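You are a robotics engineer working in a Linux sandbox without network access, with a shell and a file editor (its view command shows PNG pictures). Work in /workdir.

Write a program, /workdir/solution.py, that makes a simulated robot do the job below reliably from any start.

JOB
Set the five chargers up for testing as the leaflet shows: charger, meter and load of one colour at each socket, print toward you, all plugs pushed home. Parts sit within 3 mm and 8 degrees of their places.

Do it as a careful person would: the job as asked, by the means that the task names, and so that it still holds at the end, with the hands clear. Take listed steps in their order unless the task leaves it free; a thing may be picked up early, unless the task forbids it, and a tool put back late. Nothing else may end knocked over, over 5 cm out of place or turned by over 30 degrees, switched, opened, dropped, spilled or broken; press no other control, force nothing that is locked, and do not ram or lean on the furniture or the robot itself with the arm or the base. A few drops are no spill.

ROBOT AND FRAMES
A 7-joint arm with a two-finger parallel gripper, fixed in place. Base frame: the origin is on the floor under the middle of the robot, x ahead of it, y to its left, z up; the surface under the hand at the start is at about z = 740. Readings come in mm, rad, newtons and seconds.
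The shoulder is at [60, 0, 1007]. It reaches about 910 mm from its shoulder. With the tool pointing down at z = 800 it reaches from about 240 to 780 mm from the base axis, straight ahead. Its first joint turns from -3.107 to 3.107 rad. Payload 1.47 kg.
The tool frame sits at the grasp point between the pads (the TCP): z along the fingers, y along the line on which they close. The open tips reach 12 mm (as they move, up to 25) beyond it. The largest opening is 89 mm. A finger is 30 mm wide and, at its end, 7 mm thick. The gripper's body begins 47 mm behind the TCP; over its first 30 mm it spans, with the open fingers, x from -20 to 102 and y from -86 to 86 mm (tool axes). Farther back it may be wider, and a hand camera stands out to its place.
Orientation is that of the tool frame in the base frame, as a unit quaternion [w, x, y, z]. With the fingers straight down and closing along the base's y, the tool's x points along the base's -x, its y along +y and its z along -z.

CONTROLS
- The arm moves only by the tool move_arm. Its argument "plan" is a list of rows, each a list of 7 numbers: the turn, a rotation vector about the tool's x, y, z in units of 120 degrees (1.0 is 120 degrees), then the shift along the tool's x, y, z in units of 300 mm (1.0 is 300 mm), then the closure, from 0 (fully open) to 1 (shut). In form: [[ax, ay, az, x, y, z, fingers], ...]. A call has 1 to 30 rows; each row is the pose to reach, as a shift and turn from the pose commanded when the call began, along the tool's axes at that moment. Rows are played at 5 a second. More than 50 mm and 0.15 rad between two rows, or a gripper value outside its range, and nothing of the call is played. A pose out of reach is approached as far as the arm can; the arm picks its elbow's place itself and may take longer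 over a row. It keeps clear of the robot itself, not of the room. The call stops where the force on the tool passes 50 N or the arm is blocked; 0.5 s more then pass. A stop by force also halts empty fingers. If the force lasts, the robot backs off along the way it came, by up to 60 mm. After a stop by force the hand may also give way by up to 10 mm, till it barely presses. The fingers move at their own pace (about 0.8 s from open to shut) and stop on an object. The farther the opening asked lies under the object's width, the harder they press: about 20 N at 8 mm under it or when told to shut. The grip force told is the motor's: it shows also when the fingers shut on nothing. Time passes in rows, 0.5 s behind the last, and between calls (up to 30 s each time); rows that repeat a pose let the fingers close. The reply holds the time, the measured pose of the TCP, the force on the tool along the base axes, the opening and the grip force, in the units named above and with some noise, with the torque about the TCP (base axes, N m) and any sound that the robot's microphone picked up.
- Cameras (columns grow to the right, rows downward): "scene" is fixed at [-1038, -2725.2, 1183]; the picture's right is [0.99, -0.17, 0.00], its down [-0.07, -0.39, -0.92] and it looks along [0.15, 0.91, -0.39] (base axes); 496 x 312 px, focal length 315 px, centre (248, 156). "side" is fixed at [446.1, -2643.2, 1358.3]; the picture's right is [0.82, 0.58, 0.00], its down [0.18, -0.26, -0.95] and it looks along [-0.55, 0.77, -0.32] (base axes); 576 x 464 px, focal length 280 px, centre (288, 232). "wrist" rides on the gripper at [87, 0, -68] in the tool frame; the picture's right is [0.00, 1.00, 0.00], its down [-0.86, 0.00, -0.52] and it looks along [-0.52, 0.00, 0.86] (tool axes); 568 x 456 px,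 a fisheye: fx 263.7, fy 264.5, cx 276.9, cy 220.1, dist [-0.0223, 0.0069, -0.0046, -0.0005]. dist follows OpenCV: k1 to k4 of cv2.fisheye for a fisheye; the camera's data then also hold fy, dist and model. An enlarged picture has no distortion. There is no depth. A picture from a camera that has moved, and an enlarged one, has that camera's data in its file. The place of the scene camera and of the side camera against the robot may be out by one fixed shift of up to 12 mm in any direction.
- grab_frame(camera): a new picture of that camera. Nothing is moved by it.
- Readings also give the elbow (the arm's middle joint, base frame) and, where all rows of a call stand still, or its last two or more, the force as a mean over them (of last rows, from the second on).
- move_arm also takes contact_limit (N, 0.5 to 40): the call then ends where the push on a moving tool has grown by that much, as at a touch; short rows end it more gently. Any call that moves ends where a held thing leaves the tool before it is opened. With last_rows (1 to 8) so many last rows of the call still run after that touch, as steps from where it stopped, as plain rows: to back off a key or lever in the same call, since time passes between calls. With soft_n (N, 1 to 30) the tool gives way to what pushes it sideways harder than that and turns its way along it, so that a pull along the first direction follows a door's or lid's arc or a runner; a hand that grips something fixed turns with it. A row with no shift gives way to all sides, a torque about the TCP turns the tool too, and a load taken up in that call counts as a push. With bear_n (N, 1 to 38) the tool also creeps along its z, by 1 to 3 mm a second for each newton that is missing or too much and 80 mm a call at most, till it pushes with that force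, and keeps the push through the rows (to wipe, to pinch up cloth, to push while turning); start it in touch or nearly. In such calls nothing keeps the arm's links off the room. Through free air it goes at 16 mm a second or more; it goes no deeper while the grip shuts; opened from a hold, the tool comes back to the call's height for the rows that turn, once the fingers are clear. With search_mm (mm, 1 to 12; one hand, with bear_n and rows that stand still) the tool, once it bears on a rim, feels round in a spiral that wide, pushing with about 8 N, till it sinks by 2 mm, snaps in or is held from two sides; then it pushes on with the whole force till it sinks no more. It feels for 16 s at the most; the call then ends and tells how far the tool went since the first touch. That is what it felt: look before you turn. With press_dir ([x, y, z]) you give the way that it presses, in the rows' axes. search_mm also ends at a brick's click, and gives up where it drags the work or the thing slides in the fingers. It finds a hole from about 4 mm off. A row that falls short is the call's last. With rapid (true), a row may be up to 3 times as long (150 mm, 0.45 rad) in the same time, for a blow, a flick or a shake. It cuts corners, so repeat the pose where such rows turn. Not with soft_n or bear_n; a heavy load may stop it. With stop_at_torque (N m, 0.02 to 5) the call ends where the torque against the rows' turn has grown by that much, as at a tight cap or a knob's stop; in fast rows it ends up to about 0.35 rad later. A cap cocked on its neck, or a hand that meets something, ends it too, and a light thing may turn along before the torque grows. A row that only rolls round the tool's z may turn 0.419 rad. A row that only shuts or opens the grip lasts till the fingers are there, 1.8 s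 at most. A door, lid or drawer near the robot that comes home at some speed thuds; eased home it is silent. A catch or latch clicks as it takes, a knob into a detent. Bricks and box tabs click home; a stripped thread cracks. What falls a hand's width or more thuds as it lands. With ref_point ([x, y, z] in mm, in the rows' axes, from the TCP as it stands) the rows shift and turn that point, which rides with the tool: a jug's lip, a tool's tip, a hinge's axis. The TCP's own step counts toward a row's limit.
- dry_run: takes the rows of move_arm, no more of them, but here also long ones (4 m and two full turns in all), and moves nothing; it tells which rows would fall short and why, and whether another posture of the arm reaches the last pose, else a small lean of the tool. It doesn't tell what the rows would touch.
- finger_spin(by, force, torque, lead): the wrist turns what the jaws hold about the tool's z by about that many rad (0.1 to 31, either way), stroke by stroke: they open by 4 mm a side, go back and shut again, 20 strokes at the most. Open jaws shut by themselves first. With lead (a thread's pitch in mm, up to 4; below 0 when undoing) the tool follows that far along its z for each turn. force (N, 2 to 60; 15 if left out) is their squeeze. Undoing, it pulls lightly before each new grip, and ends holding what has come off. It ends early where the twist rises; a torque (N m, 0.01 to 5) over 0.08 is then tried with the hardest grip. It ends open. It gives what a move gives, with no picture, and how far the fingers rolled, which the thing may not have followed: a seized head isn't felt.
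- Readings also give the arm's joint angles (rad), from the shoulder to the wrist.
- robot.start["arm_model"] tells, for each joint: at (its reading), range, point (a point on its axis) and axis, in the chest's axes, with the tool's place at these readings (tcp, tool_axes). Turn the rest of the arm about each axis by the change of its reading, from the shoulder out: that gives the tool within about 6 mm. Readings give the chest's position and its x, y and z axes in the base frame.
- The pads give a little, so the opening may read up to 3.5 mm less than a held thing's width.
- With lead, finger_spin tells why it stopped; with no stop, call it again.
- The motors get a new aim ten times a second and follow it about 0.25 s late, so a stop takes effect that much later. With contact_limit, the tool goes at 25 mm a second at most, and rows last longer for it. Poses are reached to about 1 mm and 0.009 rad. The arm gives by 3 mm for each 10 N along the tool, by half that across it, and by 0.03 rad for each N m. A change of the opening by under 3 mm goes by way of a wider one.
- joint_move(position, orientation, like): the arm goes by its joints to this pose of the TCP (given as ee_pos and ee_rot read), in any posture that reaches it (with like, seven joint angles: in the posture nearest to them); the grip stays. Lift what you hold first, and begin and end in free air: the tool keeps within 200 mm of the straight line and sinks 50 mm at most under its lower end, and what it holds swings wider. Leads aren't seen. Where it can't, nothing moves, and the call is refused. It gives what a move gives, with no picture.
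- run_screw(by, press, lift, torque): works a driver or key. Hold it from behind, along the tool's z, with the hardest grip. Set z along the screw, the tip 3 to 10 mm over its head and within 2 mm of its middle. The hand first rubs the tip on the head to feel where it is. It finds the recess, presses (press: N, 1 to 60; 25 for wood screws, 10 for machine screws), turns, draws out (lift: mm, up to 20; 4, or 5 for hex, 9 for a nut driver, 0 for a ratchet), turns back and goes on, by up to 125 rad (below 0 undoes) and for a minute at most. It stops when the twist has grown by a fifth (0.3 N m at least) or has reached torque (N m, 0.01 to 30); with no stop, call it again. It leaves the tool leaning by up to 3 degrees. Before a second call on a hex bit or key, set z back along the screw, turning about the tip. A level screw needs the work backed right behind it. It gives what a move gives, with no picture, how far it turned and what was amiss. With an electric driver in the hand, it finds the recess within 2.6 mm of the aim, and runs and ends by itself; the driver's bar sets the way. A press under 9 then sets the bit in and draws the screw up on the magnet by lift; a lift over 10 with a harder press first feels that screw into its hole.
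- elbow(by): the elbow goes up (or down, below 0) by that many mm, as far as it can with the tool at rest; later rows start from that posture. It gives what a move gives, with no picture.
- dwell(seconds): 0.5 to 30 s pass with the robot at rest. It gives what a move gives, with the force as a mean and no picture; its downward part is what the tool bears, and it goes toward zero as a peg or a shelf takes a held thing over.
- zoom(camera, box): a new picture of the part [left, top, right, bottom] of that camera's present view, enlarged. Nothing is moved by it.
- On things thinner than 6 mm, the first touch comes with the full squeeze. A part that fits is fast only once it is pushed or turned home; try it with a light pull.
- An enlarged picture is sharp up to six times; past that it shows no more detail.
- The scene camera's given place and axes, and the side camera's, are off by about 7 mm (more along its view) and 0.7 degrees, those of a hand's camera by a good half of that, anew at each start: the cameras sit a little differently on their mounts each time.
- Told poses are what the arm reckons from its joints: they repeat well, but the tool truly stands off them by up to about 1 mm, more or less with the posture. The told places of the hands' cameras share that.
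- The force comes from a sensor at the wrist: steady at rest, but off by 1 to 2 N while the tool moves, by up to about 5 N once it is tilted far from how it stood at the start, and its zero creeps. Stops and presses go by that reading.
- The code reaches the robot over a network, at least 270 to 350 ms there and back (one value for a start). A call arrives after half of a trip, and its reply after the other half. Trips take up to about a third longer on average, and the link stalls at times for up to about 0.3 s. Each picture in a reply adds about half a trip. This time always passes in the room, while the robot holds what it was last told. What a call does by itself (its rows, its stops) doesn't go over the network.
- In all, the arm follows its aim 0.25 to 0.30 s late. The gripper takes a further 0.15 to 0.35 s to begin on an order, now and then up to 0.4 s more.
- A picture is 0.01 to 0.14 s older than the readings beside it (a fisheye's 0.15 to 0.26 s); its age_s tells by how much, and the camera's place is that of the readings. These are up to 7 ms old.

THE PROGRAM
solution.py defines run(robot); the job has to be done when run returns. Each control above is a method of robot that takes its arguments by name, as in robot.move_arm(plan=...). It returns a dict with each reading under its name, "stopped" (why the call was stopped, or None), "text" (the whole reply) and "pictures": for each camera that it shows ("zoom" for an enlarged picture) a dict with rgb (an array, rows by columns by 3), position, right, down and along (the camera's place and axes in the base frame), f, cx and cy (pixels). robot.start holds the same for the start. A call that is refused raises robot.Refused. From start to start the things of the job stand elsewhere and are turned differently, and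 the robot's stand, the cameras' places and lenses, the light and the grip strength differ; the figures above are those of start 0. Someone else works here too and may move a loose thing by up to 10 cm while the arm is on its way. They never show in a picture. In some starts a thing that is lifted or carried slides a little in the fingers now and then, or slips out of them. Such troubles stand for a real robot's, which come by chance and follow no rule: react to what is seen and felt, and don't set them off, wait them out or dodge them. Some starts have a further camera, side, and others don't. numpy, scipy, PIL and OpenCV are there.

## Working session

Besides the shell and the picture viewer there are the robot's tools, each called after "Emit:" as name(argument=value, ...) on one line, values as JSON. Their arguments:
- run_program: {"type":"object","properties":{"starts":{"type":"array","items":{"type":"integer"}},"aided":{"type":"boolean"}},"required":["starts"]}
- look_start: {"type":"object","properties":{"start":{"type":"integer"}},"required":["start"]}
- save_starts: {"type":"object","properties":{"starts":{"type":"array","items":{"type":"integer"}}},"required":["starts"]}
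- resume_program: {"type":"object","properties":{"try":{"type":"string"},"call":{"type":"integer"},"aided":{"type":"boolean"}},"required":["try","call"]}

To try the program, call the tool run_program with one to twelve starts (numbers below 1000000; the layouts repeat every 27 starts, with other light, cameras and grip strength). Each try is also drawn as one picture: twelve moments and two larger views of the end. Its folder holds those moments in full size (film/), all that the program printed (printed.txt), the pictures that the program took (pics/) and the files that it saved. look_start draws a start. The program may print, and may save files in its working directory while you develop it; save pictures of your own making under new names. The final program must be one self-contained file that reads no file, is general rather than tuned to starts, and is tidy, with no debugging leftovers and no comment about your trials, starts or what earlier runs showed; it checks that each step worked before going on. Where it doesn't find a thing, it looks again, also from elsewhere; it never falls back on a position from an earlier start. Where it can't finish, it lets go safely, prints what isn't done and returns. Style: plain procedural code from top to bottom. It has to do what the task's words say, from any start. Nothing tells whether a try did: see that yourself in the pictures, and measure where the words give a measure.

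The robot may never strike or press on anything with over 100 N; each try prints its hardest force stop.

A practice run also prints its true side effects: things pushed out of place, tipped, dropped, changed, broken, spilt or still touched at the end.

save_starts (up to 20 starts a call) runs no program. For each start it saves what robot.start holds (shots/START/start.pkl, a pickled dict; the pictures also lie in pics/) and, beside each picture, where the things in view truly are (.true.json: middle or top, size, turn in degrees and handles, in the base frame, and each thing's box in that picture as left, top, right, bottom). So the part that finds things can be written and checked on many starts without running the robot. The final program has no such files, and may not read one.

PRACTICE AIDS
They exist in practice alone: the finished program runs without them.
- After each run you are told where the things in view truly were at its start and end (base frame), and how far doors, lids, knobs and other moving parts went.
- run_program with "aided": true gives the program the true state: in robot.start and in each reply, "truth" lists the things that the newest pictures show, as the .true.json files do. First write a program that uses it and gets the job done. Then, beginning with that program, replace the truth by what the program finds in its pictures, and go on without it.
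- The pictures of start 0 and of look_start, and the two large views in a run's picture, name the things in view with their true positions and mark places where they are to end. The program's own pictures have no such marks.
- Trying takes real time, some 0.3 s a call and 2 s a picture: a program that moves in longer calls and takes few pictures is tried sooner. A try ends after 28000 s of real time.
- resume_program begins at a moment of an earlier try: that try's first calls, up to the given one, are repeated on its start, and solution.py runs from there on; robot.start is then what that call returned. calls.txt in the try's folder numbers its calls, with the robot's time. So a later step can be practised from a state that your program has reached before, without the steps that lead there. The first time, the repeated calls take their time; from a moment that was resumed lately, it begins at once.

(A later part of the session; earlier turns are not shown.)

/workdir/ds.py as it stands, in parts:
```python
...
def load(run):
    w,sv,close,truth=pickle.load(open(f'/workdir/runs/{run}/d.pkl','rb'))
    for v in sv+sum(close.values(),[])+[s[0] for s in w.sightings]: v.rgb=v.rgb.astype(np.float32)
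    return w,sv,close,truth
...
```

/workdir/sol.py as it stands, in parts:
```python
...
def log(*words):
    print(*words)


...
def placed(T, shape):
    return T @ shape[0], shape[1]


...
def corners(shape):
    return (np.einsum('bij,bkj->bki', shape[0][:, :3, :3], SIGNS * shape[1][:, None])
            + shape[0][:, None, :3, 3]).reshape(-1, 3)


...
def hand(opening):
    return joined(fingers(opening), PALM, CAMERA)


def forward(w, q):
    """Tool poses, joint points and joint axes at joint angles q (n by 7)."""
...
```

```bash
cd /workdir && sed 's/| t: .*//' runs/013_start0/log.txt | cut -c1-150 | grep -v "^found" | head -150
```

```text
refused it found no way there; nothing moved [ 0.49 -0.84 -0.34  2.56 -1.42  0.45 -2.3 ] [-0.36 -1.19  0.87  3.   -2.62 -0.23 -1.94]
refused it found no way there; nothing moved [ 0.06 -1.02  0.27  2.78 -2.05  0.11 -2.08] [-0.15 -1.1   0.57  2.89 -2.32 -0.06 -2.03]
refused it found no way there; nothing moved [ 0.06 -1.02  0.27  2.78 -2.05  0.11 -2.08] [-0.37 -1.22  0.71  2.89 -2.78 -0.36 -1.94]
refused it found no way there; nothing moved [ 0.06 -1.02  0.27  2.78 -2.05  0.11 -2.08] [-0.15 -1.12  0.49  2.84 -2.41 -0.12 -2.01]
refused it found no way there; nothing moved [-0.04 -1.07  0.38  2.81 -2.25 -0.   -2.03] [-0.15 -1.12  0.49  2.84 -2.41 -0.12 -2.01]
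refused it found no way there; nothing moved [-0.04 -1.07  0.38  2.81 -2.25 -0.   -2.03] [-0.19 -1.08  0.41  2.64 -2.4  -0.19 -1.86]
calibration 0.15 10 [-0.1  5.1  4.2] 739.9913893252674
leaflet 0.55 [154.  29.   0.] -0.07
refused it found no way there; nothing moved [-0.77  0.35 -0.1   1.59 -0.09  1.24  1.91] [-0.93 -0.94  0.55  2.93  0.57  0.95  2.71]
refused it found no way there; nothing moved [-0.83 -0.3   0.21  2.26  0.23  1.09  2.32] [-0.93 -0.94  0.55  2.93  0.57  0.95  2.71]
refused it found no way there; nothing moved [-0.9  -0.78  0.46  2.76  0.48  0.98  2.62] [-0.93 -0.94  0.55  2.93  0.57  0.95  2.71]
refused it found no way there; nothing moved [-0.9  -0.78  0.46  2.76  0.48  0.98  2.62] [-0.88 -0.97  0.41  2.83  0.42  1.09  2.79]
refused it found no way there; nothing moved [-0.9  -0.78  0.46  2.76  0.48  0.98  2.62] [-0.89 -0.88  0.44  2.8   0.45  1.04  2.7 ]
refused it found no way there; nothing moved [-0.9  -0.83  0.46  2.78  0.48  1.01  2.65] [-0.89 -0.88  0.44  2.8   0.45  1.04  2.7 ]
370 blue charger -> goal cost 2.3 36.0 50.0 [30, 60]
  second look 0.96 110 0.2 0.4
  gripped 36.0 20 [0.2 0.2 0. ]
  in hand 0.96 [0.12 0.4  0.87] [ 0.5  0.  -0. ] ink 0.0
  lowered 10.1 [ 1.8 -0.3 -4.9] stopped in row 6: the force on the tool changed by as much as was asked; the commanded pose now lies on the row's line
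  press 26.0 {} [-0.8  0.6 15.4] [87.1, -187.1, 1236.9] | joints allow a turn about the tool's z of: [2.269, -5.76] | chest position: [-0.3, -0.2, 100
  home True [ 0.1  3.1 -3.6]
422 yellow charger -> goal cost 2.3 36.0 50.0 [62, 30]
  second look 0.95 122 0.3 0.4
  gripped 36.0 20 [0.2 0.  0. ]
  in hand 1.0 [-0.21 -0.14  0.09] [ 0.2 -0.  -0. ] ink 1.0
  lowered 10.2 [ 1.7 -0.3 -4.9] stopped in row 6: the force on the tool changed by as much as was asked; the commanded pose now lies on the row's line
  press 26.0 {} [-3.4  3.1 19. ] ow: [152.1, -13.0, 1290.2] | joints allow a turn about the tool's z of: [1.571, -4.363] | chest position: [-0.4, -0.0
  home False [ 0.6  4.2 -5.3]
476 green charger -> flat cost 2.2 36.0 50.0 [0, 0]
  second look 0.97 120 0.2 0.6
  gripped 36.0 20 [ 0.2 -0.1 -0.1]
  in hand 0.98 [ 0.02 -0.19 -0.69] [-0.4 -0.   0. ] ink 1.0
531 green charger -> goal cost 2.8 36.0 50.0 [30, 60]
  second look 0.91 62 0.7 0.7
  gripped 36.0 20 [ 0.6  0.2 -0.3]
  in hand 0.96 [0.2  0.12 0.7 ] [-0.2  0.  -0. ] ink 0.0
  lowered 9.6 [ 1.7 -0.3 -5.1] stopped in row 6: the force on the tool changed by as much as was asked; the commanded pose now lies on the row's line,
  press 26.0 {} [-1.4  2.6 16.4] 0, -33.0, 1296.0] | joints allow a turn about the tool's z of: [5.934, 0.0] | chest position: [-0.3, -0.1, 1007.0] | 
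  home True [ 0.6  6.4 -6.1]
572 white charger -> holder cost 3.7 36.0 50.0 [40, 50]
  second look 0.8 108 0.3 0.2
  gripped 36.0 20 [ 0.7 -0.1 -0.1]
  in hand 0.98 [ 0.08  0.51 -0.71] [-1.6 -0.  -0. ] ink 1.0
  lowered -0.1 [0.7 0.  0.2] stopped in row 10: the force on the tool changed by as much as was asked; the commanded pose now lies on the row's line, 
630 white charger -> goal cost 0.0 36.0 50.0 [0, 0]
  second look 0.99 110 0.7 0.7
  gripped 36.0 20 [0.5 0.1 0.2]
  in hand 0.7 [0.11 0.97 0.95] [-0.3 -0.  -0. ] ink 1.0
  lowered 11.4 [ 3.   0.8 -4.6] stopped in row 6: the force on the tool changed by as much as was asked; the commanded pose now lies on the row's line
  press 26.0 {} [-2.2 -0.3 17.8]  18.1, 1287.0] | joints allow a turn about the tool's z of: [2.967, -3.316] | chest position: [-0.3, -0.2, 1007.0] | 
  home True [-0.3  3.6 -6.2]
673 red charger -> flat cost 4.5 36.0 50.0 [0, 0]
  second look 0.35 120 0.5 0.6
TROUBLE the red charger is not where it was
730 red charger -> flat cost 6.2 46.0 60.0 [10, 10]
  second look 0.23 103 0.1 0.2
TROUBLE the red charger is not where it was
790 red charger -> flat cost 5.1 46.0 60.0 [10, 10]
  second look 0.98 103 0.2 0.8
  gripped 46.1 20 [ 0.  -0.1 -0.1]
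  in hand 0.94 [0.01 0.79 0.03] [-0.  -0.  -0.3] ink 1.0
828 red charger -> goal cost 2.3 36.0 50.0 [30, 60]
  second look 0.97 110 0.2 0.3
  gripped 36.0 19 [ 0.  -0.2 -0.3]
  in hand 0.98 [0.16 0.38 0.61] [0.4 0.  0. ] ink 0.0
  lowered 10.9 [ 1.4 -0.3 -4.3] stopped in row 6: the force on the tool changed by as much as was asked; the commanded pose now lies on the row's line
  press 26.0 {} [-2.9  2.1 18.1] elbow: [119.1, -22.0, 1298.0] | joints allow a turn about the tool's z of: [6.109, 0.0] | chest position: [-0.3, -0.1
  home False [ 0.2  4.3 -3.8]
878 red meter -> goal cost 0.0 24.0 38.0 [0, 0]
  second look 0.98 91 0.1 0.2
  gripped 23.9 20 [0.1 0.  0. ]
  in hand 0.84 [ 0.38 -0.17  0.01] [-0.1  0.  -0. ] ink 0.7
  lowered 4.4 [ 0.1  0.1 -0.3] None
  press 12.0 {} [-2.9  0.  11.9] [128.1, -3.9, 1297.1] | joints allow a turn about the tool's z of: [3.142, -2.793] | chest position: [-0.2, -0.2, 100
  home True [0.4 2.5 2.9]
925 green meter -> goal cost 0.0 24.0 38.0 [0, 0]
  second look 0.98 91 0.1 0.3
  gripped 23.9 20 [-0.3  0.  -0.6]
  in hand 0.94 [ 0.29 -0.7   0.72] [0.6 0.  0. ] ink 0.9
  lowered 4.6 [-0.1  0.1 -0.6] None
  press 12.0 {} [-2.9  1.1 11.5] -26.3, 1292.0] | joints allow a turn about the tool's z of: [3.316, -2.793] | chest position: [-0.2, -0.1, 1007.0] | 
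  home True [ 0.4  2.  -0.4]
970 blue meter -> goal cost 0.0 24.0 38.0 [0, 0]
  second look 0.97 91 0.3 0.5
  gripped 23.9 20 [-0.1  0.  -0.5]
  in hand 0.85 [ 0.07 -0.38 -0.08] [ 0.3 -0.   0. ] ink 0.9
  lowered 4.4 [-0.1  0.1 -1.1] None
  press 12.0 {} [-3.2  0.3 11.9] [128.9, -3.9, 1297.1] | joints allow a turn about the tool's z of: [2.967, -2.967] | chest position: [-0.3, -0.2, 100
  home True [0.4 1.9 0. ]
1012 yellow meter -> goal cost 0.0 24.0 38.0 [0, 0]
  second look 0.98 91 0.1 0.4
  gripped 23.9 20 [ 0.   0.3 -0.5]
  in hand 0.86 [ 0.2  -0.53 -0.29] [ 0.5  0.  -0. ] ink 0.8
  lowered 4.9 [ 0.1  0.4 -0.1] None
  press 12.0 {} [-2.   2.  11.7] -37.7, 1287.1] | joints allow a turn about the tool's z of: [3.491, -2.618] | chest position: [-0.2, -0.1, 1007.0] | 
  home True [0.5 1.6 3.3]
1057 white meter -> goal cost 0.0 24.0 38.0 [0, 0]
  second look 0.92 91 0.2 0.3
  gripped 23.9 20 [ 0.3  0.3 -0.9]
  in hand 0.67 [ 0.09  1.43 -0.21] [1.7 0.  0. ] ink 1.0
  lowered 4.5 [ 2.9  0.  -0.4] None
  press 12.0 {} [-1.4  0.1 11.9]  [132.0, 8.8, 1296.0] | joints allow a turn about the tool's z of: [2.967, -3.142] | chest position: [-0.2, -0.2, 100
  home True [-0.1  2.4  0.3]
1101 red load -> goal cost 0.1 28.0 42.0 [0, 0]
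  second look 0.97 186 0.3 0.1
  gripped 28.0 20 [ 0.3  0.2 -0.8]
  in hand 0.96 [ 0.19 -0.28 -0.84] [-0.4  0.   0. ] ink 1.0
  lowered 4.4 [ 0.4  0.1 -0.9] None
  press 12.0 {} [-0.7  0.4 11.2] [103.0, -6.0, 1300.9] | joints allow a turn about the tool's z of: [3.142, -2.793] | chest position: [-0.2, -0.2, 100
  home True [1.  2.8 2.6]
1143 green load -> goal cost 0.1 28.0 42.0 [0, 0]
  second look 0.94 185 0.3 0.7
  gripped 28.0 20 [ 0.6  0.2 -0.4]
  in hand 0.88 [ 0.11 -0.73 -0.75] [-0.3 -0.   0. ] ink 1.0
  lowered 3.9 [ 0.1  0.1 -0.7] None
  press 12.0 {} [-1.7  1.4 11.6] -17.1, 1299.0] | joints allow a turn about the tool's z of: [3.316, -2.793] | chest position: [-0.2, -0.1, 1007.0] | 
  home True [ 0.8  2.6 -0.2]
1188 blue load -> goal cost 0.1 28.0 42.0 [0, 0]
  second look 0.92 184 0.2 0.3
  gripped 28.0 20 [ 0.2  0.  -0.6]
  in hand 0.93 [ 0.21 -0.59 -0.58] [0.2 0.  0. ] ink 1.0
  lowered 4.1 [-0.1  0.1 -0.8] None
  press 12.0 {} [-2.3 -0.2 12.4]  [103.2, 1.0, 1302.0] | joints allow a turn about the tool's z of: [2.967, -2.967] | chest position: [-0.2, -0.2, 100
  home True [ 0.3  2.7 -0.4]
1226 yellow load -> goal cost 0.1 28.0 42.0 [0, 0]
  second look 0.92 185 0.7 0.5
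  gripped 28.0 20 [ 0.2 -0.1 -0.3]
  in hand 0.83 [-0.04 -0.82 -0.75] [-0.5 -0.  -0. ] ink 1.0
  lowered 4.9 [-0.1  0.7  0.7] None
  press 12.0 {} [-1.2  1.5 11.3] -31.3, 1294.9] | joints allow a turn about the tool's z of: [3.491, -2.618] | chest position: [-0.2, -0.1, 1007.0] | 
  home True [0.9 1.8 3.8]
1271 white load -> goal cost 0.1 28.0 42.0 [0, 0]
  second look 0.94 185 0.2 0.2
  gripped 28.0 20 [ 0.   0.2 -0.5]
  in hand 0.84 [ 0.19  0.04 -0.08] [ 0.6 -0.   0. ] ink 1.0
  lowered 4.1 [ 0.1  0.5 -0.6] None
  press 12.0 {} [-1.2  0.8 12.1] .1, 7.1, 1301.0] | joints allow a turn about the tool's z of: [2.793, -3.142] | chest position: [-0.2, -0.2, 1007.0] 
  home True [ 0.1  2.1 -1. ]
not done: []
```

View /workdir/runs/013_start0/film.png

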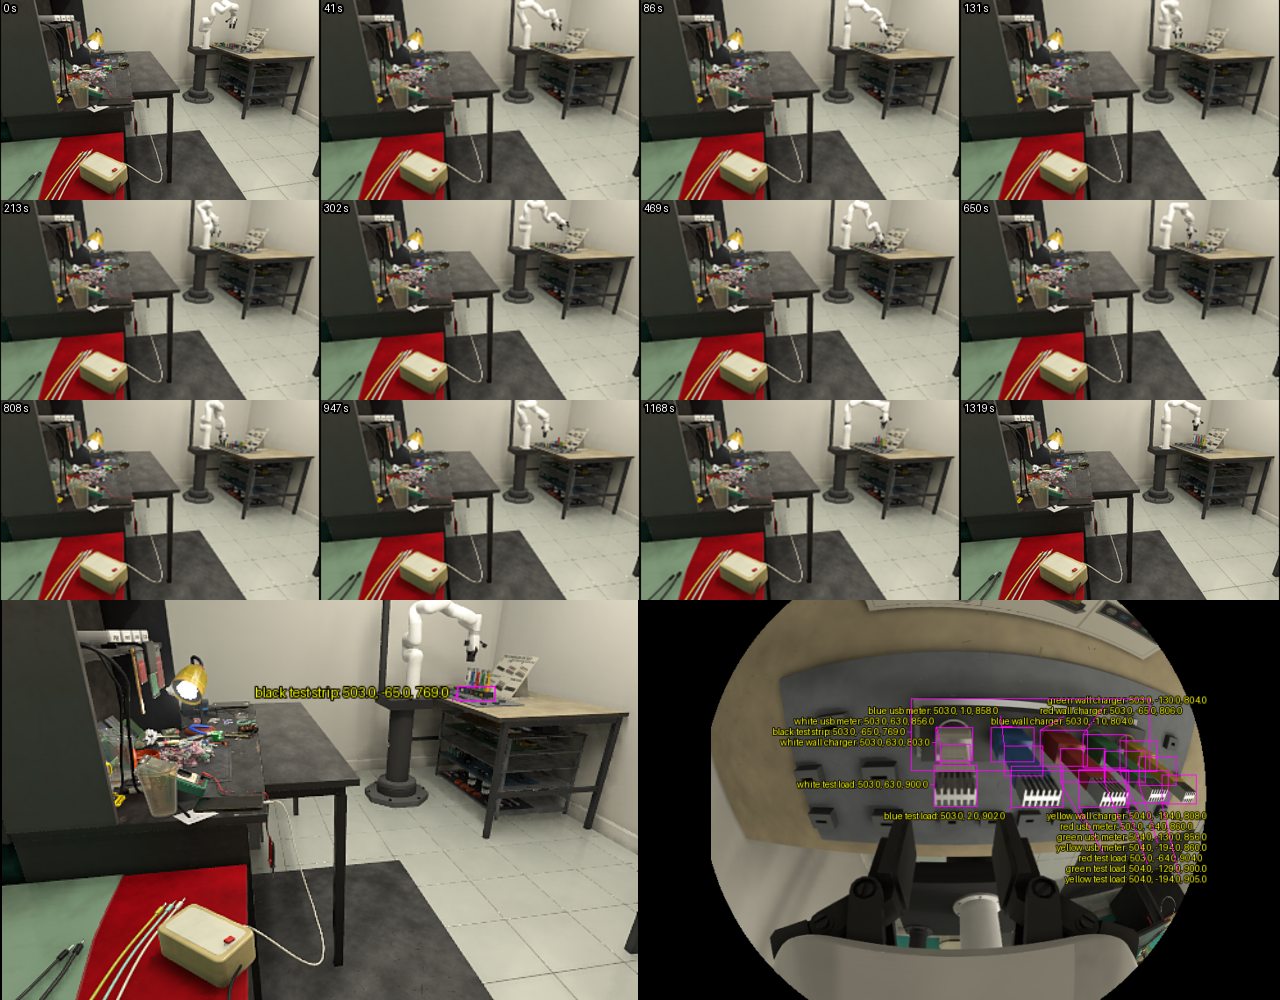

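```bash
cd /workdir && grep -v "^  press\|^  gripped" runs/013_start6/log.txt | sed 's/stopped in row.*/STOP/' | cut -c1-140 | awk '/^found/&&NR<22{next}{print}' | head -120; tail -22 runs/013_start0/calls.txt | cut -c1-260
```

```text
calibration 0.1 10 [ 2.3  0.2 -0.3] 740.4727085868909
leaflet 0.57 [159.  69.   0.] 0.17
refused it found no way there; nothing moved [ 1.42  0.02 -0.21  2.5   1.61 -0.02 -0.16] [ 2.37  0.29 -0.51  2.31  2.21 -0.73  0.36]
refused it found no way there; nothing moved [ 2.07  0.22 -0.37  2.36  2.04 -0.57  0.25] [ 2.37  0.29 -0.51  2.31  2.21 -0.73  0.36]
refused it found no way there; nothing moved [ 2.    0.11 -0.32  2.27  2.19 -0.68  0.  ] [ 2.37  0.29 -0.51  2.31  2.21 -0.73  0.36]
refused it found no way there; nothing moved [ 2.01  0.05 -0.13  2.13  1.32  0.16  0.36] [ 2.37  0.29 -0.51  2.31  2.21 -0.73  0.36]
refused it found no way there; nothing moved [ 2.01  0.05 -0.13  2.12  1.32  0.17  0.36] [ 2.37  0.29 -0.51  2.31  2.21 -0.73  0.36]
refused it found no way there; nothing moved [ 2.01  0.05 -0.13  2.12  1.32  0.17  0.36] [ 2.37  0.29 -0.51  2.31  2.21 -0.73  0.36]
nothing at [-21.  59.  63.] None
nothing at [16. 60. 63.] None
found white charger 0.56 5 ([-23.0, 123.0, 24.0], 'z', [0.0, 1.0, -0.0], 'print', [-0.9, 0.0, 0.43])
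nothing at [ 39. 328.  33.] (np.float64(0.16968045176915306), 'white', 'meter')
nothing at [ 32. 317.  71.] (np.float64(0.21037971871711014), 'white', 'meter')
found white load 0.75 3 ([-87.0, -250.0, 24.0], 'z', [0.83, -0.37, 0.42], 'print', [0.45, -0.0, -0.89])
nothing at [ 38. 330.  33.] (np.float64(0.1712378418038007), 'white', 'meter')
found white meter 0.93 3 ([-150.0, 66.0, 46.0], 'z', [-0.0, 0.0, 1.0], 'print', [-1.0, -0.0, -0.0])
nothing at [ 34. 312.  68.] None
nothing at [ 60. 334.   8.] None
found blue load 0.9 3 ([-108.0, -437.0, 29.0], 'z', [-0.01, 0.0, 1.0], 'print', [-0.99, -0.12, -0.0])
606 green charger -> holder cost 2.9 36.0 50.0 [30, 60]
  second look 0.99 110 0.5 0.3
  in hand 0.96 [0.19 0.1  0.52] [ 0.2 -0.   0. ] ink 0.0
  lowered -0.2 [ 1.  -0.3  1.6] None
647 green charger -> goal cost 0.0 36.0 50.0 [0, 0]
  second look 0.06 110 0.0 0.0
TROUBLE the green charger is not where it was
refused it found no way there; nothing moved [ 1.37  0.17  0.02  1.85 -0.14  1.1   1.42] [-0.08 -0.42  1.44  2.25  0.6   0.83  2.71]
refused it found no way there; nothing moved [ 0.66 -0.13  0.72  2.05  0.23  0.96  2.06] [-0.08 -0.42  1.44  2.25  0.6   0.83  2.71]
refused it found no way there; nothing moved [ 0.1  -0.35  1.27  2.2   0.5   0.87  2.55] [-0.08 -0.42  1.44  2.25  0.6   0.83  2.71]
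refused it found no way there; nothing moved [ 0.1  -0.35  1.27  2.2   0.5   0.87  2.55] [ 0.01 -0.48  1.29  2.17  0.59  0.99  2.71]
refused it found no way there; nothing moved [ 0.1  -0.35  1.27  2.2   0.5   0.87  2.55] [ 0.05 -0.42  1.28  2.18  0.55  0.93  2.63]
refused it found no way there; nothing moved [ 0.1  -0.35  1.27  2.2   0.5   0.87  2.55] [ 0.08 -0.38  1.27  2.19  0.53  0.9   2.59]
refused it found no way there; nothing moved [ 0.1  -0.35  1.27  2.2   0.5   0.87  2.55] [ 0.13 -0.45  1.43  2.35  0.17  0.64  2.67]
refused it found no way there; nothing moved [ 0.1  -0.35  1.27  2.2   0.5   0.87  2.55] [ 0.12 -0.4   1.35  2.28  0.34  0.75  2.61]
refused it found no way there; nothing moved [ 0.1  -0.35  1.27  2.2   0.5   0.87  2.55] [ 0.11 -0.37  1.31  2.24  0.42  0.81  2.58]
refused it found no way there; nothing moved [ 0.1  -0.35  1.27  2.2   0.5   0.87  2.55] [ 0.24 -0.51  1.27  2.28  0.22  0.79  2.59]
refused it found no way there; nothing moved [ 0.1  -0.35  1.27  2.2   0.5   0.87  2.55] [ 0.17 -0.43  1.27  2.24  0.36  0.83  2.57]
refused it found no way there; nothing moved [ 0.1  -0.35  1.27  2.2   0.5   0.87  2.55] [ 0.13 -0.39  1.27  2.22  0.43  0.85  2.56]
refused it found no way there; nothing moved [ 0.1  -0.35  1.27  2.2   0.5   0.87  2.55] [ 0.32 -0.53  1.    2.32  0.56  0.99  2.71]
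refused it found no way there; nothing moved [ 0.1  -0.35  1.27  2.2   0.5   0.87  2.55] [ 0.21 -0.44  1.13  2.26  0.53  0.93  2.63]
refused it found no way there; nothing moved [ 0.1  -0.35  1.27  2.2   0.5   0.87  2.55] [ 0.15 -0.4   1.2   2.23  0.52  0.9   2.59]
refused it found no way there; nothing moved [ 0.37 -0.54  0.9   2.22  0.51  1.12  2.74] [ 0.32 -0.53  1.    2.32  0.56  0.99  2.71]
refused it found no way there; nothing moved [ 0.37 -0.54  0.9   2.22  0.5   1.12  2.74] [ 0.32 -0.53  1.    2.32  0.56  0.99  2.71]
refused it found no way there; nothing moved [ 0.37 -0.54  0.9   2.22  0.5   1.12  2.74] [ 0.32 -0.53  1.    2.32  0.56  0.99  2.71]
refused it found no way there; nothing moved [ 0.37 -0.54  0.9   2.22  0.5   1.12  2.74] [ 0.61 -0.52  0.96  2.43  0.13  0.79  2.67]
refused it found no way there; nothing moved [ 0.37 -0.54  0.9   2.22  0.5   1.12  2.74] [ 0.49 -0.53  0.93  2.32  0.31  0.96  2.71]
refused it found no way there; nothing moved [ 0.37 -0.54  0.9   2.22  0.5   1.12  2.74] [ 0.43 -0.53  0.91  2.27  0.41  1.04  2.73]
refused it found no way there; nothing moved [ 0.37 -0.54  0.9   2.22  0.5   1.12  2.74] [ 0.7  -0.52  0.83  2.32  0.07  0.93  2.67]
refused it found no way there; nothing moved [ 0.37 -0.54  0.9   2.22  0.5   1.12  2.74] [ 0.53 -0.53  0.86  2.27  0.29  1.03  2.71]
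refused it found no way there; nothing moved [ 0.44 -0.54  0.89  2.24  0.4   1.08  2.72] [ 0.53 -0.53  0.86  2.27  0.29  1.03  2.71]
refused it found no way there; nothing moved [ 0.44 -0.54  0.89  2.24  0.4   1.08  2.72] [ 0.07 -0.84  1.8   2.26 -0.32  0.74  2.71]
refused it found no way there; nothing moved [ 0.44 -0.54  0.89  2.24  0.4   1.08  2.72] [ 0.25 -0.69  1.35  2.25  0.04  0.91  2.71]
refused it found no way there; nothing moved [ 0.44 -0.54  0.89  2.24  0.4   1.08  2.72] [ 0.35 -0.61  1.12  2.25  0.22  1.    2.72]
refused it found no way there; nothing moved [ 0.44 -0.54  0.89  2.24  0.4   1.08  2.72] [ 0.16 -0.74  1.69  2.24 -0.4   0.84  2.67]
refused it found no way there; nothing moved [ 0.44 -0.54  0.89  2.24  0.4   1.08  2.72] [ 0.3  -0.64  1.29  2.24  0.    0.96  2.69]
refused it found no way there; nothing moved [ 0.44 -0.54  0.89  2.24  0.4   1.08  2.72] [ 0.37 -0.59  1.09  2.24  0.2   1.02  2.71]
found green charger 0.94 3 ([-146.0, 243.0, 57.0], 'z', [0.12, 0.22, 0.97], 'print', [-0.99, 0.05, 0.11])
724 green charger -> goal cost 0.1 36.0 50.0 [14, 0]
  second look 0.96 110 0.3 0.3
  in hand 0.89 [-0.39 -0.05 -0.34] [-0.5 -0.   0. ] ink 1.0
  lowered 6.9 [1.2 0.8 3.7] None
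  home True [-0.6  0.6 -0.8]
775 red charger -> flat cost 2.0 36.0 50.0 [10, 10]
  second look 0.91 104 0.5 0.7
  in hand 0.95 [ 0.19  0.44 -0.52] [ 0.1 -0.   0. ] ink 1.0
829 red charger -> goal cost 2.8 36.0 50.0 [30, 60]
  second look 1.0 59 0.4 0.3
  in hand 0.75 [0.19 1.28 0.74] [ 1.3  0.  -0. ] ink 0.0
  lowered 9.1 [ 1.3  0.3 -6.5] STOP
  home True [-0.8  2.9 -0.4]
877 blue charger -> flat cost 2.3 36.0 50.0 [10, 10]
  second look 0.95 104 0.2 0.4
  in hand 0.87 [-0.23 -0.61 -0.19] [0.1 0.  0. ] ink 1.0
935 blue charger -> holder cost 3.1 36.0 50.0 [30, 60]
  second look 0.86 99 0.5 0.7
  in hand 0.97 [-0.13 -0.25  0.67] [-0.5 -0.  -0. ] ink 0.0
  lowered -0.0 [ 1.   1.6 -0.1] None
974 blue charger -> goal cost 0.0 36.0 50.0 [0, 0]
  second look 0.95 110 0.3 0.6
  in hand 0.87 [-0.08 -0.14 -0.57] [ 1. -0. -0.] ink 1.0
  lowered 6.6 [ 0.8 -0.3  2.7] None
  home True [-0.7  1.3 -1.3]
1023 yellow charger -> flat cost 4.5 46.0 60.0 [1, 0]
  second look 0.96 114 0.1 0.9
TROUBLE the yellow charger slipped out of the fingers
found yellow charger 0.87 3 ([-107.0, 352.0, 20.0], 'z', [-0.27, -0.96, 0.0], 'print', [-0.01, 0.01, 1.0])
1094 yellow charger -> flat cost 4.6 46.0 60.0 [1, 0]
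  second look 0.94 114 0.1 0.5
TROUBLE the yellow charger slipped out of the fingers
found yellow charger 0.86 3 ([-107.0, 352.0, 20.0], 'z', [-0.3, -0.95, 0.0], 'print', [-0.0, 0.0, 1.0])
1167 yellow charger -> flat cost 4.6 46.0 60.0 [0, 0]
  second look 0.94 114 0.1 0.5
  in hand 0.95 [-0.86  0.72 -0.25] [ 0.  -0.  -0.2] ink 1.0
1218 yellow charger -> goal cost 2.8 36.0 50.0 [30, 60]
  second look 0.76 100 0.5 0.8
  in hand 0.56 [ 0.02 10.39 -2.62] [-2.8 -0.   0. ] ink 0.3
  in hand 0.77 [ 0.34 -0.41  1.5 ] [0.6 0.  0. ] ink 0.3
  in hand 0.97 [ 0.28 -0.25  1.05] [ 0.2 -0.   0. ] ink 0.3
  lowered 5.8 [-0.2  0.1  2.7] None
  home True [ 0.2  2.4 -1.2]
1276 green meter -> holder cost 1.9 24.0 38.0 [0, 0]
  second look 0.83 91 0.4 0.4
  in hand 0.86 [ 0.39 -0.22 -0.4 ] [ 0.2  0.  -0. ] ink 1.0
  lowered -0.4 [1.  0.9 0.5] None
1335 white meter -> holder cost 1.6 24.0 38.0 [0, 0]
  second look 0.92 91 0.1 0.1
  in hand 0.79 [ 0.48  0.09 -0.31] [ 0.8 -0.  -0. ] ink 1.0
  lowered -0.6 [ 1.   0.6 -0.2] None
1378 white meter -> holder cost 1.6 24.0 38.0 [0, 0]
  second look 0.92 91 0.2 0.2
  in hand 0.72 [ 0.55  0.57 -0.71] [0.7 0.  0. ] ink 1.0
  lowered -0.5 [1.4 1.6 1.4] None
1425 white meter -> holder cost 1.6 24.0 38.0 [0, 0]
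  second look 0.87 91 0.5 0.3
  in hand 0.82 [ 0.37  0.34 -0.34] [ 0.9 -0.   0. ] ink 1.0
  lowered -0.2 [1.2 1.  1.3] None
1468 yellow meter -> holder cost 1.6 24.0 38.0 [0, 0]
  second look 0.97 82 0.1 0.3
  in hand 0.86 [ 0.48 -0.37  0.49] [ 0.4 -0.   0. ] ink 1.0
TROUBLE the arm fell short by 1 mm and 0 degrees
694 1280.9 s move_arm
695 1283.9 s move_arm
696 1286.1 s move_arm
697 1288.3 s move_arm
698 1290.1 s move_arm
699 1291.5 s joint_move
700 1293.4 s joint_move
701 1295.1 s joint_move
702 1296.9 s joint_move
703 1298.8 s joint_move
704 1300.6 s move_arm
705 1302.0 s move_arm
706 1302.3 s zoom
707 1304.1 s move_arm
708 1305.5 s move_arm
709 1306.9 s move_arm
710 1308.9 s move_arm
711 1311.5 s move_arm
712 1312.9 s move_arm
713 1315.3 s move_arm
714 1317.3 s move_arm
715 1318.7 s move_arm
```

```bash
cd /workdir && ls runs/013_start0 | head; grep -v "^  press\|^  gripped\|^refused" runs/013_start6/log.txt | sed 's/stopped in row.*/STOP/' | cut -c1-110 | tail -42; cat > t14.py <<'E'
from ds import *
import re
w,sv,close,truth=load('012_start0')
seen=set()
for r in (0,6):
  for l in open(f'runs/013_start{r}/log.txt'):
    if l.startswith('refused'):
        a,b=[np.array(x.split(),float) for x in re.findall(r'\[([^\]]*)\]',l)]
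        for tag,q in (('ok ',a),('REF',b)):
            if (tag,tuple(q.round(1))) in seen: continue
            seen.add((tag,tuple(q.round(1))))
            T,P,A=forward(w,q[None]); T=T[0];P=P[0]
            c=corners(placed(T,hand(88)))
            if len(seen)%2 or tag=='ok ': print(tag,q,'tcp',T[:3,3].round(),'z',T[:3,2].round(1),'elbow',P[3].round(),'wrist',P[5].round(),'hand r',np.hypot(c[:,0]-60,c[:,1]).min().round())
E
python t14.py
```

```text
calls.txt
film
film.png
log.txt
pics
printed.txt
solution.py
  second look 0.99 131 0.4 0.2
  in hand 0.78 [-0.2   0.17 -1.69] [ 1. -0.  0.] ink 0.9
  in hand 0.82 [-0.22  0.38 -0.82] [-0.4  0.   0. ] ink 0.9
  lowered 4.6 [ 1.4  1.4 -1.4] None
  home True [0.2 0.9 0.4]
2001 red load -> goal cost 0.1 28.0 42.0 [0, 0]
  second look 0.95 191 0.5 0.4
  in hand 0.76 [ 0.09 -0.84 -0.22] [ 0.3 -0.  -0. ] ink 1.0
  lowered 4.3 [ 0.7  1.4 -1.6] None
  home True [-0.9  1.4 -0.6]
2048 green load -> goal cost 0.1 28.0 42.0 [0, 0]
  second look 0.91 191 0.5 0.5
  in hand 0.81 [ 0.23 -0.56 -0.94] [-0.3 -0.   0. ] ink 1.0
  lowered 4.8 [-0.4  2.3 -1.1] None
  home True [0.2 1.5 0.3]
2094 blue load -> goal cost 0.1 28.0 42.0 [0, 0]
  second look 0.94 191 0.2 0.7
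  in hand 0.6 [ 0.17  3.4  -3.72] [13.6  0.   0. ] ink 1.0
  in hand 0.73 [ 0.16 -0.56  0.06] [-2.2 -0.  -0. ] ink 1.0
  in hand 0.74 [0.16 0.74 0.15] [1.5 0.  0. ] ink 1.0
  lowered 8.8 [0.7 1.4 4.6] None
  searched 8.7 [-1.5  2.3  8.7]
TROUBLE the plug of the blue load did not go in
  in hand 0.71 [ 0.15 -0.59  0.04] [-1.7 -0.   0. ] ink 1.0
  lowered 8.8 [0.8 1.4 4.4] None
  searched 0.2 [0.4 4.8 0.2]
  home False [-0.   6.6 -0.3]
2192 yellow load -> goal cost 0.1 28.0 42.0 [0, 0]
  second look 0.91 190 0.4 0.4
  in hand 0.82 [ 0.19 -0.06 -0.56] [ 0.4  0.  -0. ] ink 1.0
  lowered 4.1 [ 1.4  0.7 -1.5] None
  home True [ 0.1  1.  -0.2]
2236 white load -> holder cost 2.8 28.0 42.0 [10, 60]
  second look 0.9 185 0.7 0.9
  in hand 0.92 [-0.13  0.83 -1.06] [0.8 0.  0. ] ink 0.0
  lowered 0.4 [-0.1  1.1  1.7] None
2277 white load -> goal cost 0.1 28.0 42.0 [0, 0]
  second look 0.91 185 0.4 0.5
  in hand 0.73 [ 0.26  0.18 -0.93] [0.6 0.  0. ] ink 1.0
  lowered 4.4 [ 1.   1.1 -1. ] None
  home False [ -0.6   3.6 -27. ]
not done: ['white charger']
ok  [ 0.49 -0.84 -0.34  2.56 -1.42  0.45 -2.3 ] tcp [ 493.   23. 1195.] z [ 0.9 -0.1 -0.3] elbow [ -95. -103. 1239.] wrist [ 245.  -17. 1254.] hand r 148.0
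ok  [ 0.06 -1.02  0.27  2.78 -2.05  0.11 -2.08] tcp [ 414.  147. 1128.] z [ 1.   0.1 -0.1] elbow [-164.    0. 1203.] wrist [ 180.   73. 1209.] hand r 103.0
REF [-0.37 -1.22  0.71  2.89 -2.78 -0.36 -1.94] tcp [344.  20. 971.] z [ 0.8 -0.3 -0.5] elbow [-171.  126. 1145.] wrist [ 179.  103. 1152.] hand r 51.0
ok  [-0.04 -1.07  0.38  2.81 -2.25 -0.   -2.03] tcp [ 400.  142. 1087.] z [ 1.   0.1 -0.2] elbow [-173.   29. 1190.] wrist [ 174.   83. 1198.] hand r 95.0
ok  [-0.77  0.35 -0.1   1.59 -0.09  1.24  1.91] tcp [ 411. -442.  966.] z [-0.1 -0.1 -1. ] elbow [ 164. -108. 1264.] wrist [ 388. -373. 1214.] hand r 479.0
ok  [-0.83 -0.3   0.21  2.26  0.23  1.09  2.32] tcp [ 416. -208. 1005.] z [ 0.2  0.1 -1. ] elbow [  43.   35. 1302.] wrist [ 320. -172. 1242.] hand r 309.0
ok  [-0.9  -0.78  0.46  2.76  0.48  0.98  2.62] tcp [ 345. -113.  937.] z [ 0.2 -0.  -1. ] elbow [ -29.  149. 1248.] wrist [ 246.  -54. 1169.] hand r 178.0
REF [-0.88 -0.97  0.41  2.83  0.42  1.09  2.79] tcp [ 306. -110.  947.] z [ 0.2 -0.1 -1. ] elbow [ -60.  178. 1212.] wrist [ 212.  -40. 1177.] hand r 144.0
ok  [ 1.42  0.02 -0.21  2.5   1.61 -0.02 -0.16] tcp [299. 403. 865.] z [ 0.2  0.5 -0.8] elbow [  79.   55. 1299.] wrist [ 173.  300. 1066.] hand r 257.0
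ok  [ 2.07  0.22 -0.37  2.36  2.04 -0.57  0.25] tcp [194. 401. 864.] z [ 0.5  0.3 -0.8] elbow [  23.  107. 1282.] wrist [   8.  359. 1038.] hand r 250.0
ok  [ 2.    0.11 -0.32  2.27  2.19 -0.68  0.  ] tcp [194. 404. 916.] z [ 0.5  0.3 -0.8] elbow [  41.   81. 1293.] wrist [  15.  373. 1100.] hand r 251.0
ok  [ 2.01  0.05 -0.13  2.13  1.32  0.16  0.36] tcp [ -92.  589. 1026.] z [-0.4  0.7 -0.6] elbow [  38.   63. 1297.] wrist [ -60.  373. 1165.] hand r 352.0
ok  [ 1.37  0.17  0.02  1.85 -0.14  1.1   1.42] tcp [180. 512. 964.] z [ 0.1  0.  -1. ] elbow [  79.   99. 1287.] wrist [ 140.  436. 1208.] hand r 435.0
REF [-0.08 -0.42  1.44  2.25  0.6   0.83  2.71] tcp [123. 475. 924.] z [ 0.   0.2 -1. ] elbow [ -49.   61. 1277.] wrist [  77.  364. 1153.] hand r 352.0
ok  [ 0.66 -0.13  0.72  2.05  0.23  0.96  2.06] tcp [ 120.  500. 1026.] z [-0.1  0.3 -1. ] elbow [  40.   28. 1303.] wrist [ 111.  367. 1247.] hand r 377.0
ok  [ 0.1  -0.35  1.27  2.2   0.5   0.87  2.55] tcp [110. 484. 965.] z [-0.   0.2 -1. ] elbow [ -30.   41. 1288.] wrist [  75.  361. 1190.] hand r 355.0
REF [ 0.05 -0.42  1.28  2.18  0.55  0.93  2.63] tcp [117. 481. 972.] z [ 0.   0.2 -1. ] elbow [ -48.   45. 1281.] wrist [  75.  363. 1198.] hand r 353.0
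REF [ 0.13 -0.45  1.43  2.35  0.17  0.64  2.67] tcp [ 99. 470. 917.] z [ 0.3  0.2 -0.9] elbow [ -67.   36. 1274.] wrist [  13.  344. 1125.] hand r 343.0
REF [ 0.11 -0.37  1.31  2.24  0.42  0.81  2.58] tcp [107. 480. 950.] z [ 0.1  0.2 -1. ] elbow [ -38.   40. 1285.] wrist [  58.  359. 1173.] hand r 352.0
REF [ 0.17 -0.43  1.27  2.24  0.36  0.83  2.57] tcp [105. 475. 962.] z [ 0.2  0.2 -1. ] elbow [ -55.   31. 1280.] wrist [  40.  354. 1181.] hand r 348.0
REF [ 0.21 -0.44  1.13  2.26  0.53  0.93  2.63] tcp [116. 456. 968.] z [ 0.   0.2 -1. ] elbow [ -52.   25. 1282.] wrist [  73.  341. 1196.] hand r 329.0
ok  [ 0.37 -0.54  0.9   2.22  0.51  1.12  2.74] tcp [ 113.  429. 1024.] z [ 0.   0.2 -1. ] elbow [ -69.   -6. 1275.] wrist [  69.  316. 1253.] hand r 304.0
REF [ 0.49 -0.53  0.93  2.32  0.31  0.96  2.71] tcp [107. 424. 994.] z [ 0.2  0.2 -1. ] elbow [ -67.  -20. 1276.] wrist [  36.  310. 1215.] hand r 297.0
REF [ 0.7  -0.52  0.83  2.32  0.07  0.93  2.67] tcp [  91.  426. 1020.] z [ 0.3  0.2 -0.9] elbow [ -53.  -44. 1279.] wrist [   6.  298. 1227.] hand r 298.0
ok  [ 0.44 -0.54  0.89  2.24  0.4   1.08  2.72] tcp [ 111.  425. 1022.] z [ 0.1  0.2 -1. ] elbow [ -68.  -15. 1275.] wrist [  52.  313. 1248.] hand r 299.0
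REF [ 0.07 -0.84  1.8   2.26 -0.32  0.74  2.71] tcp [ 47. 475. 888.] z [ 0.8  0.3 -0.5] elbow [-169.   35. 1194.] wrist [-121.  345. 1035.] hand r 372.0
REF [ 0.35 -0.61  1.12  2.25  0.22  1.    2.72] tcp [ 101.  433. 1001.] z [ 0.4  0.1 -0.9] elbow [ -96.   -7. 1260.] wrist [  -5.  329. 1212.] hand r 310.0
REF [ 0.3  -0.64  1.29  2.24  0.    0.96  2.69] tcp [ 92. 443. 990.] z [ 0.6  0.1 -0.8] elbow [-111.   -0. 1251.] wrist [ -47.  338. 1181.] hand r 324.0
```

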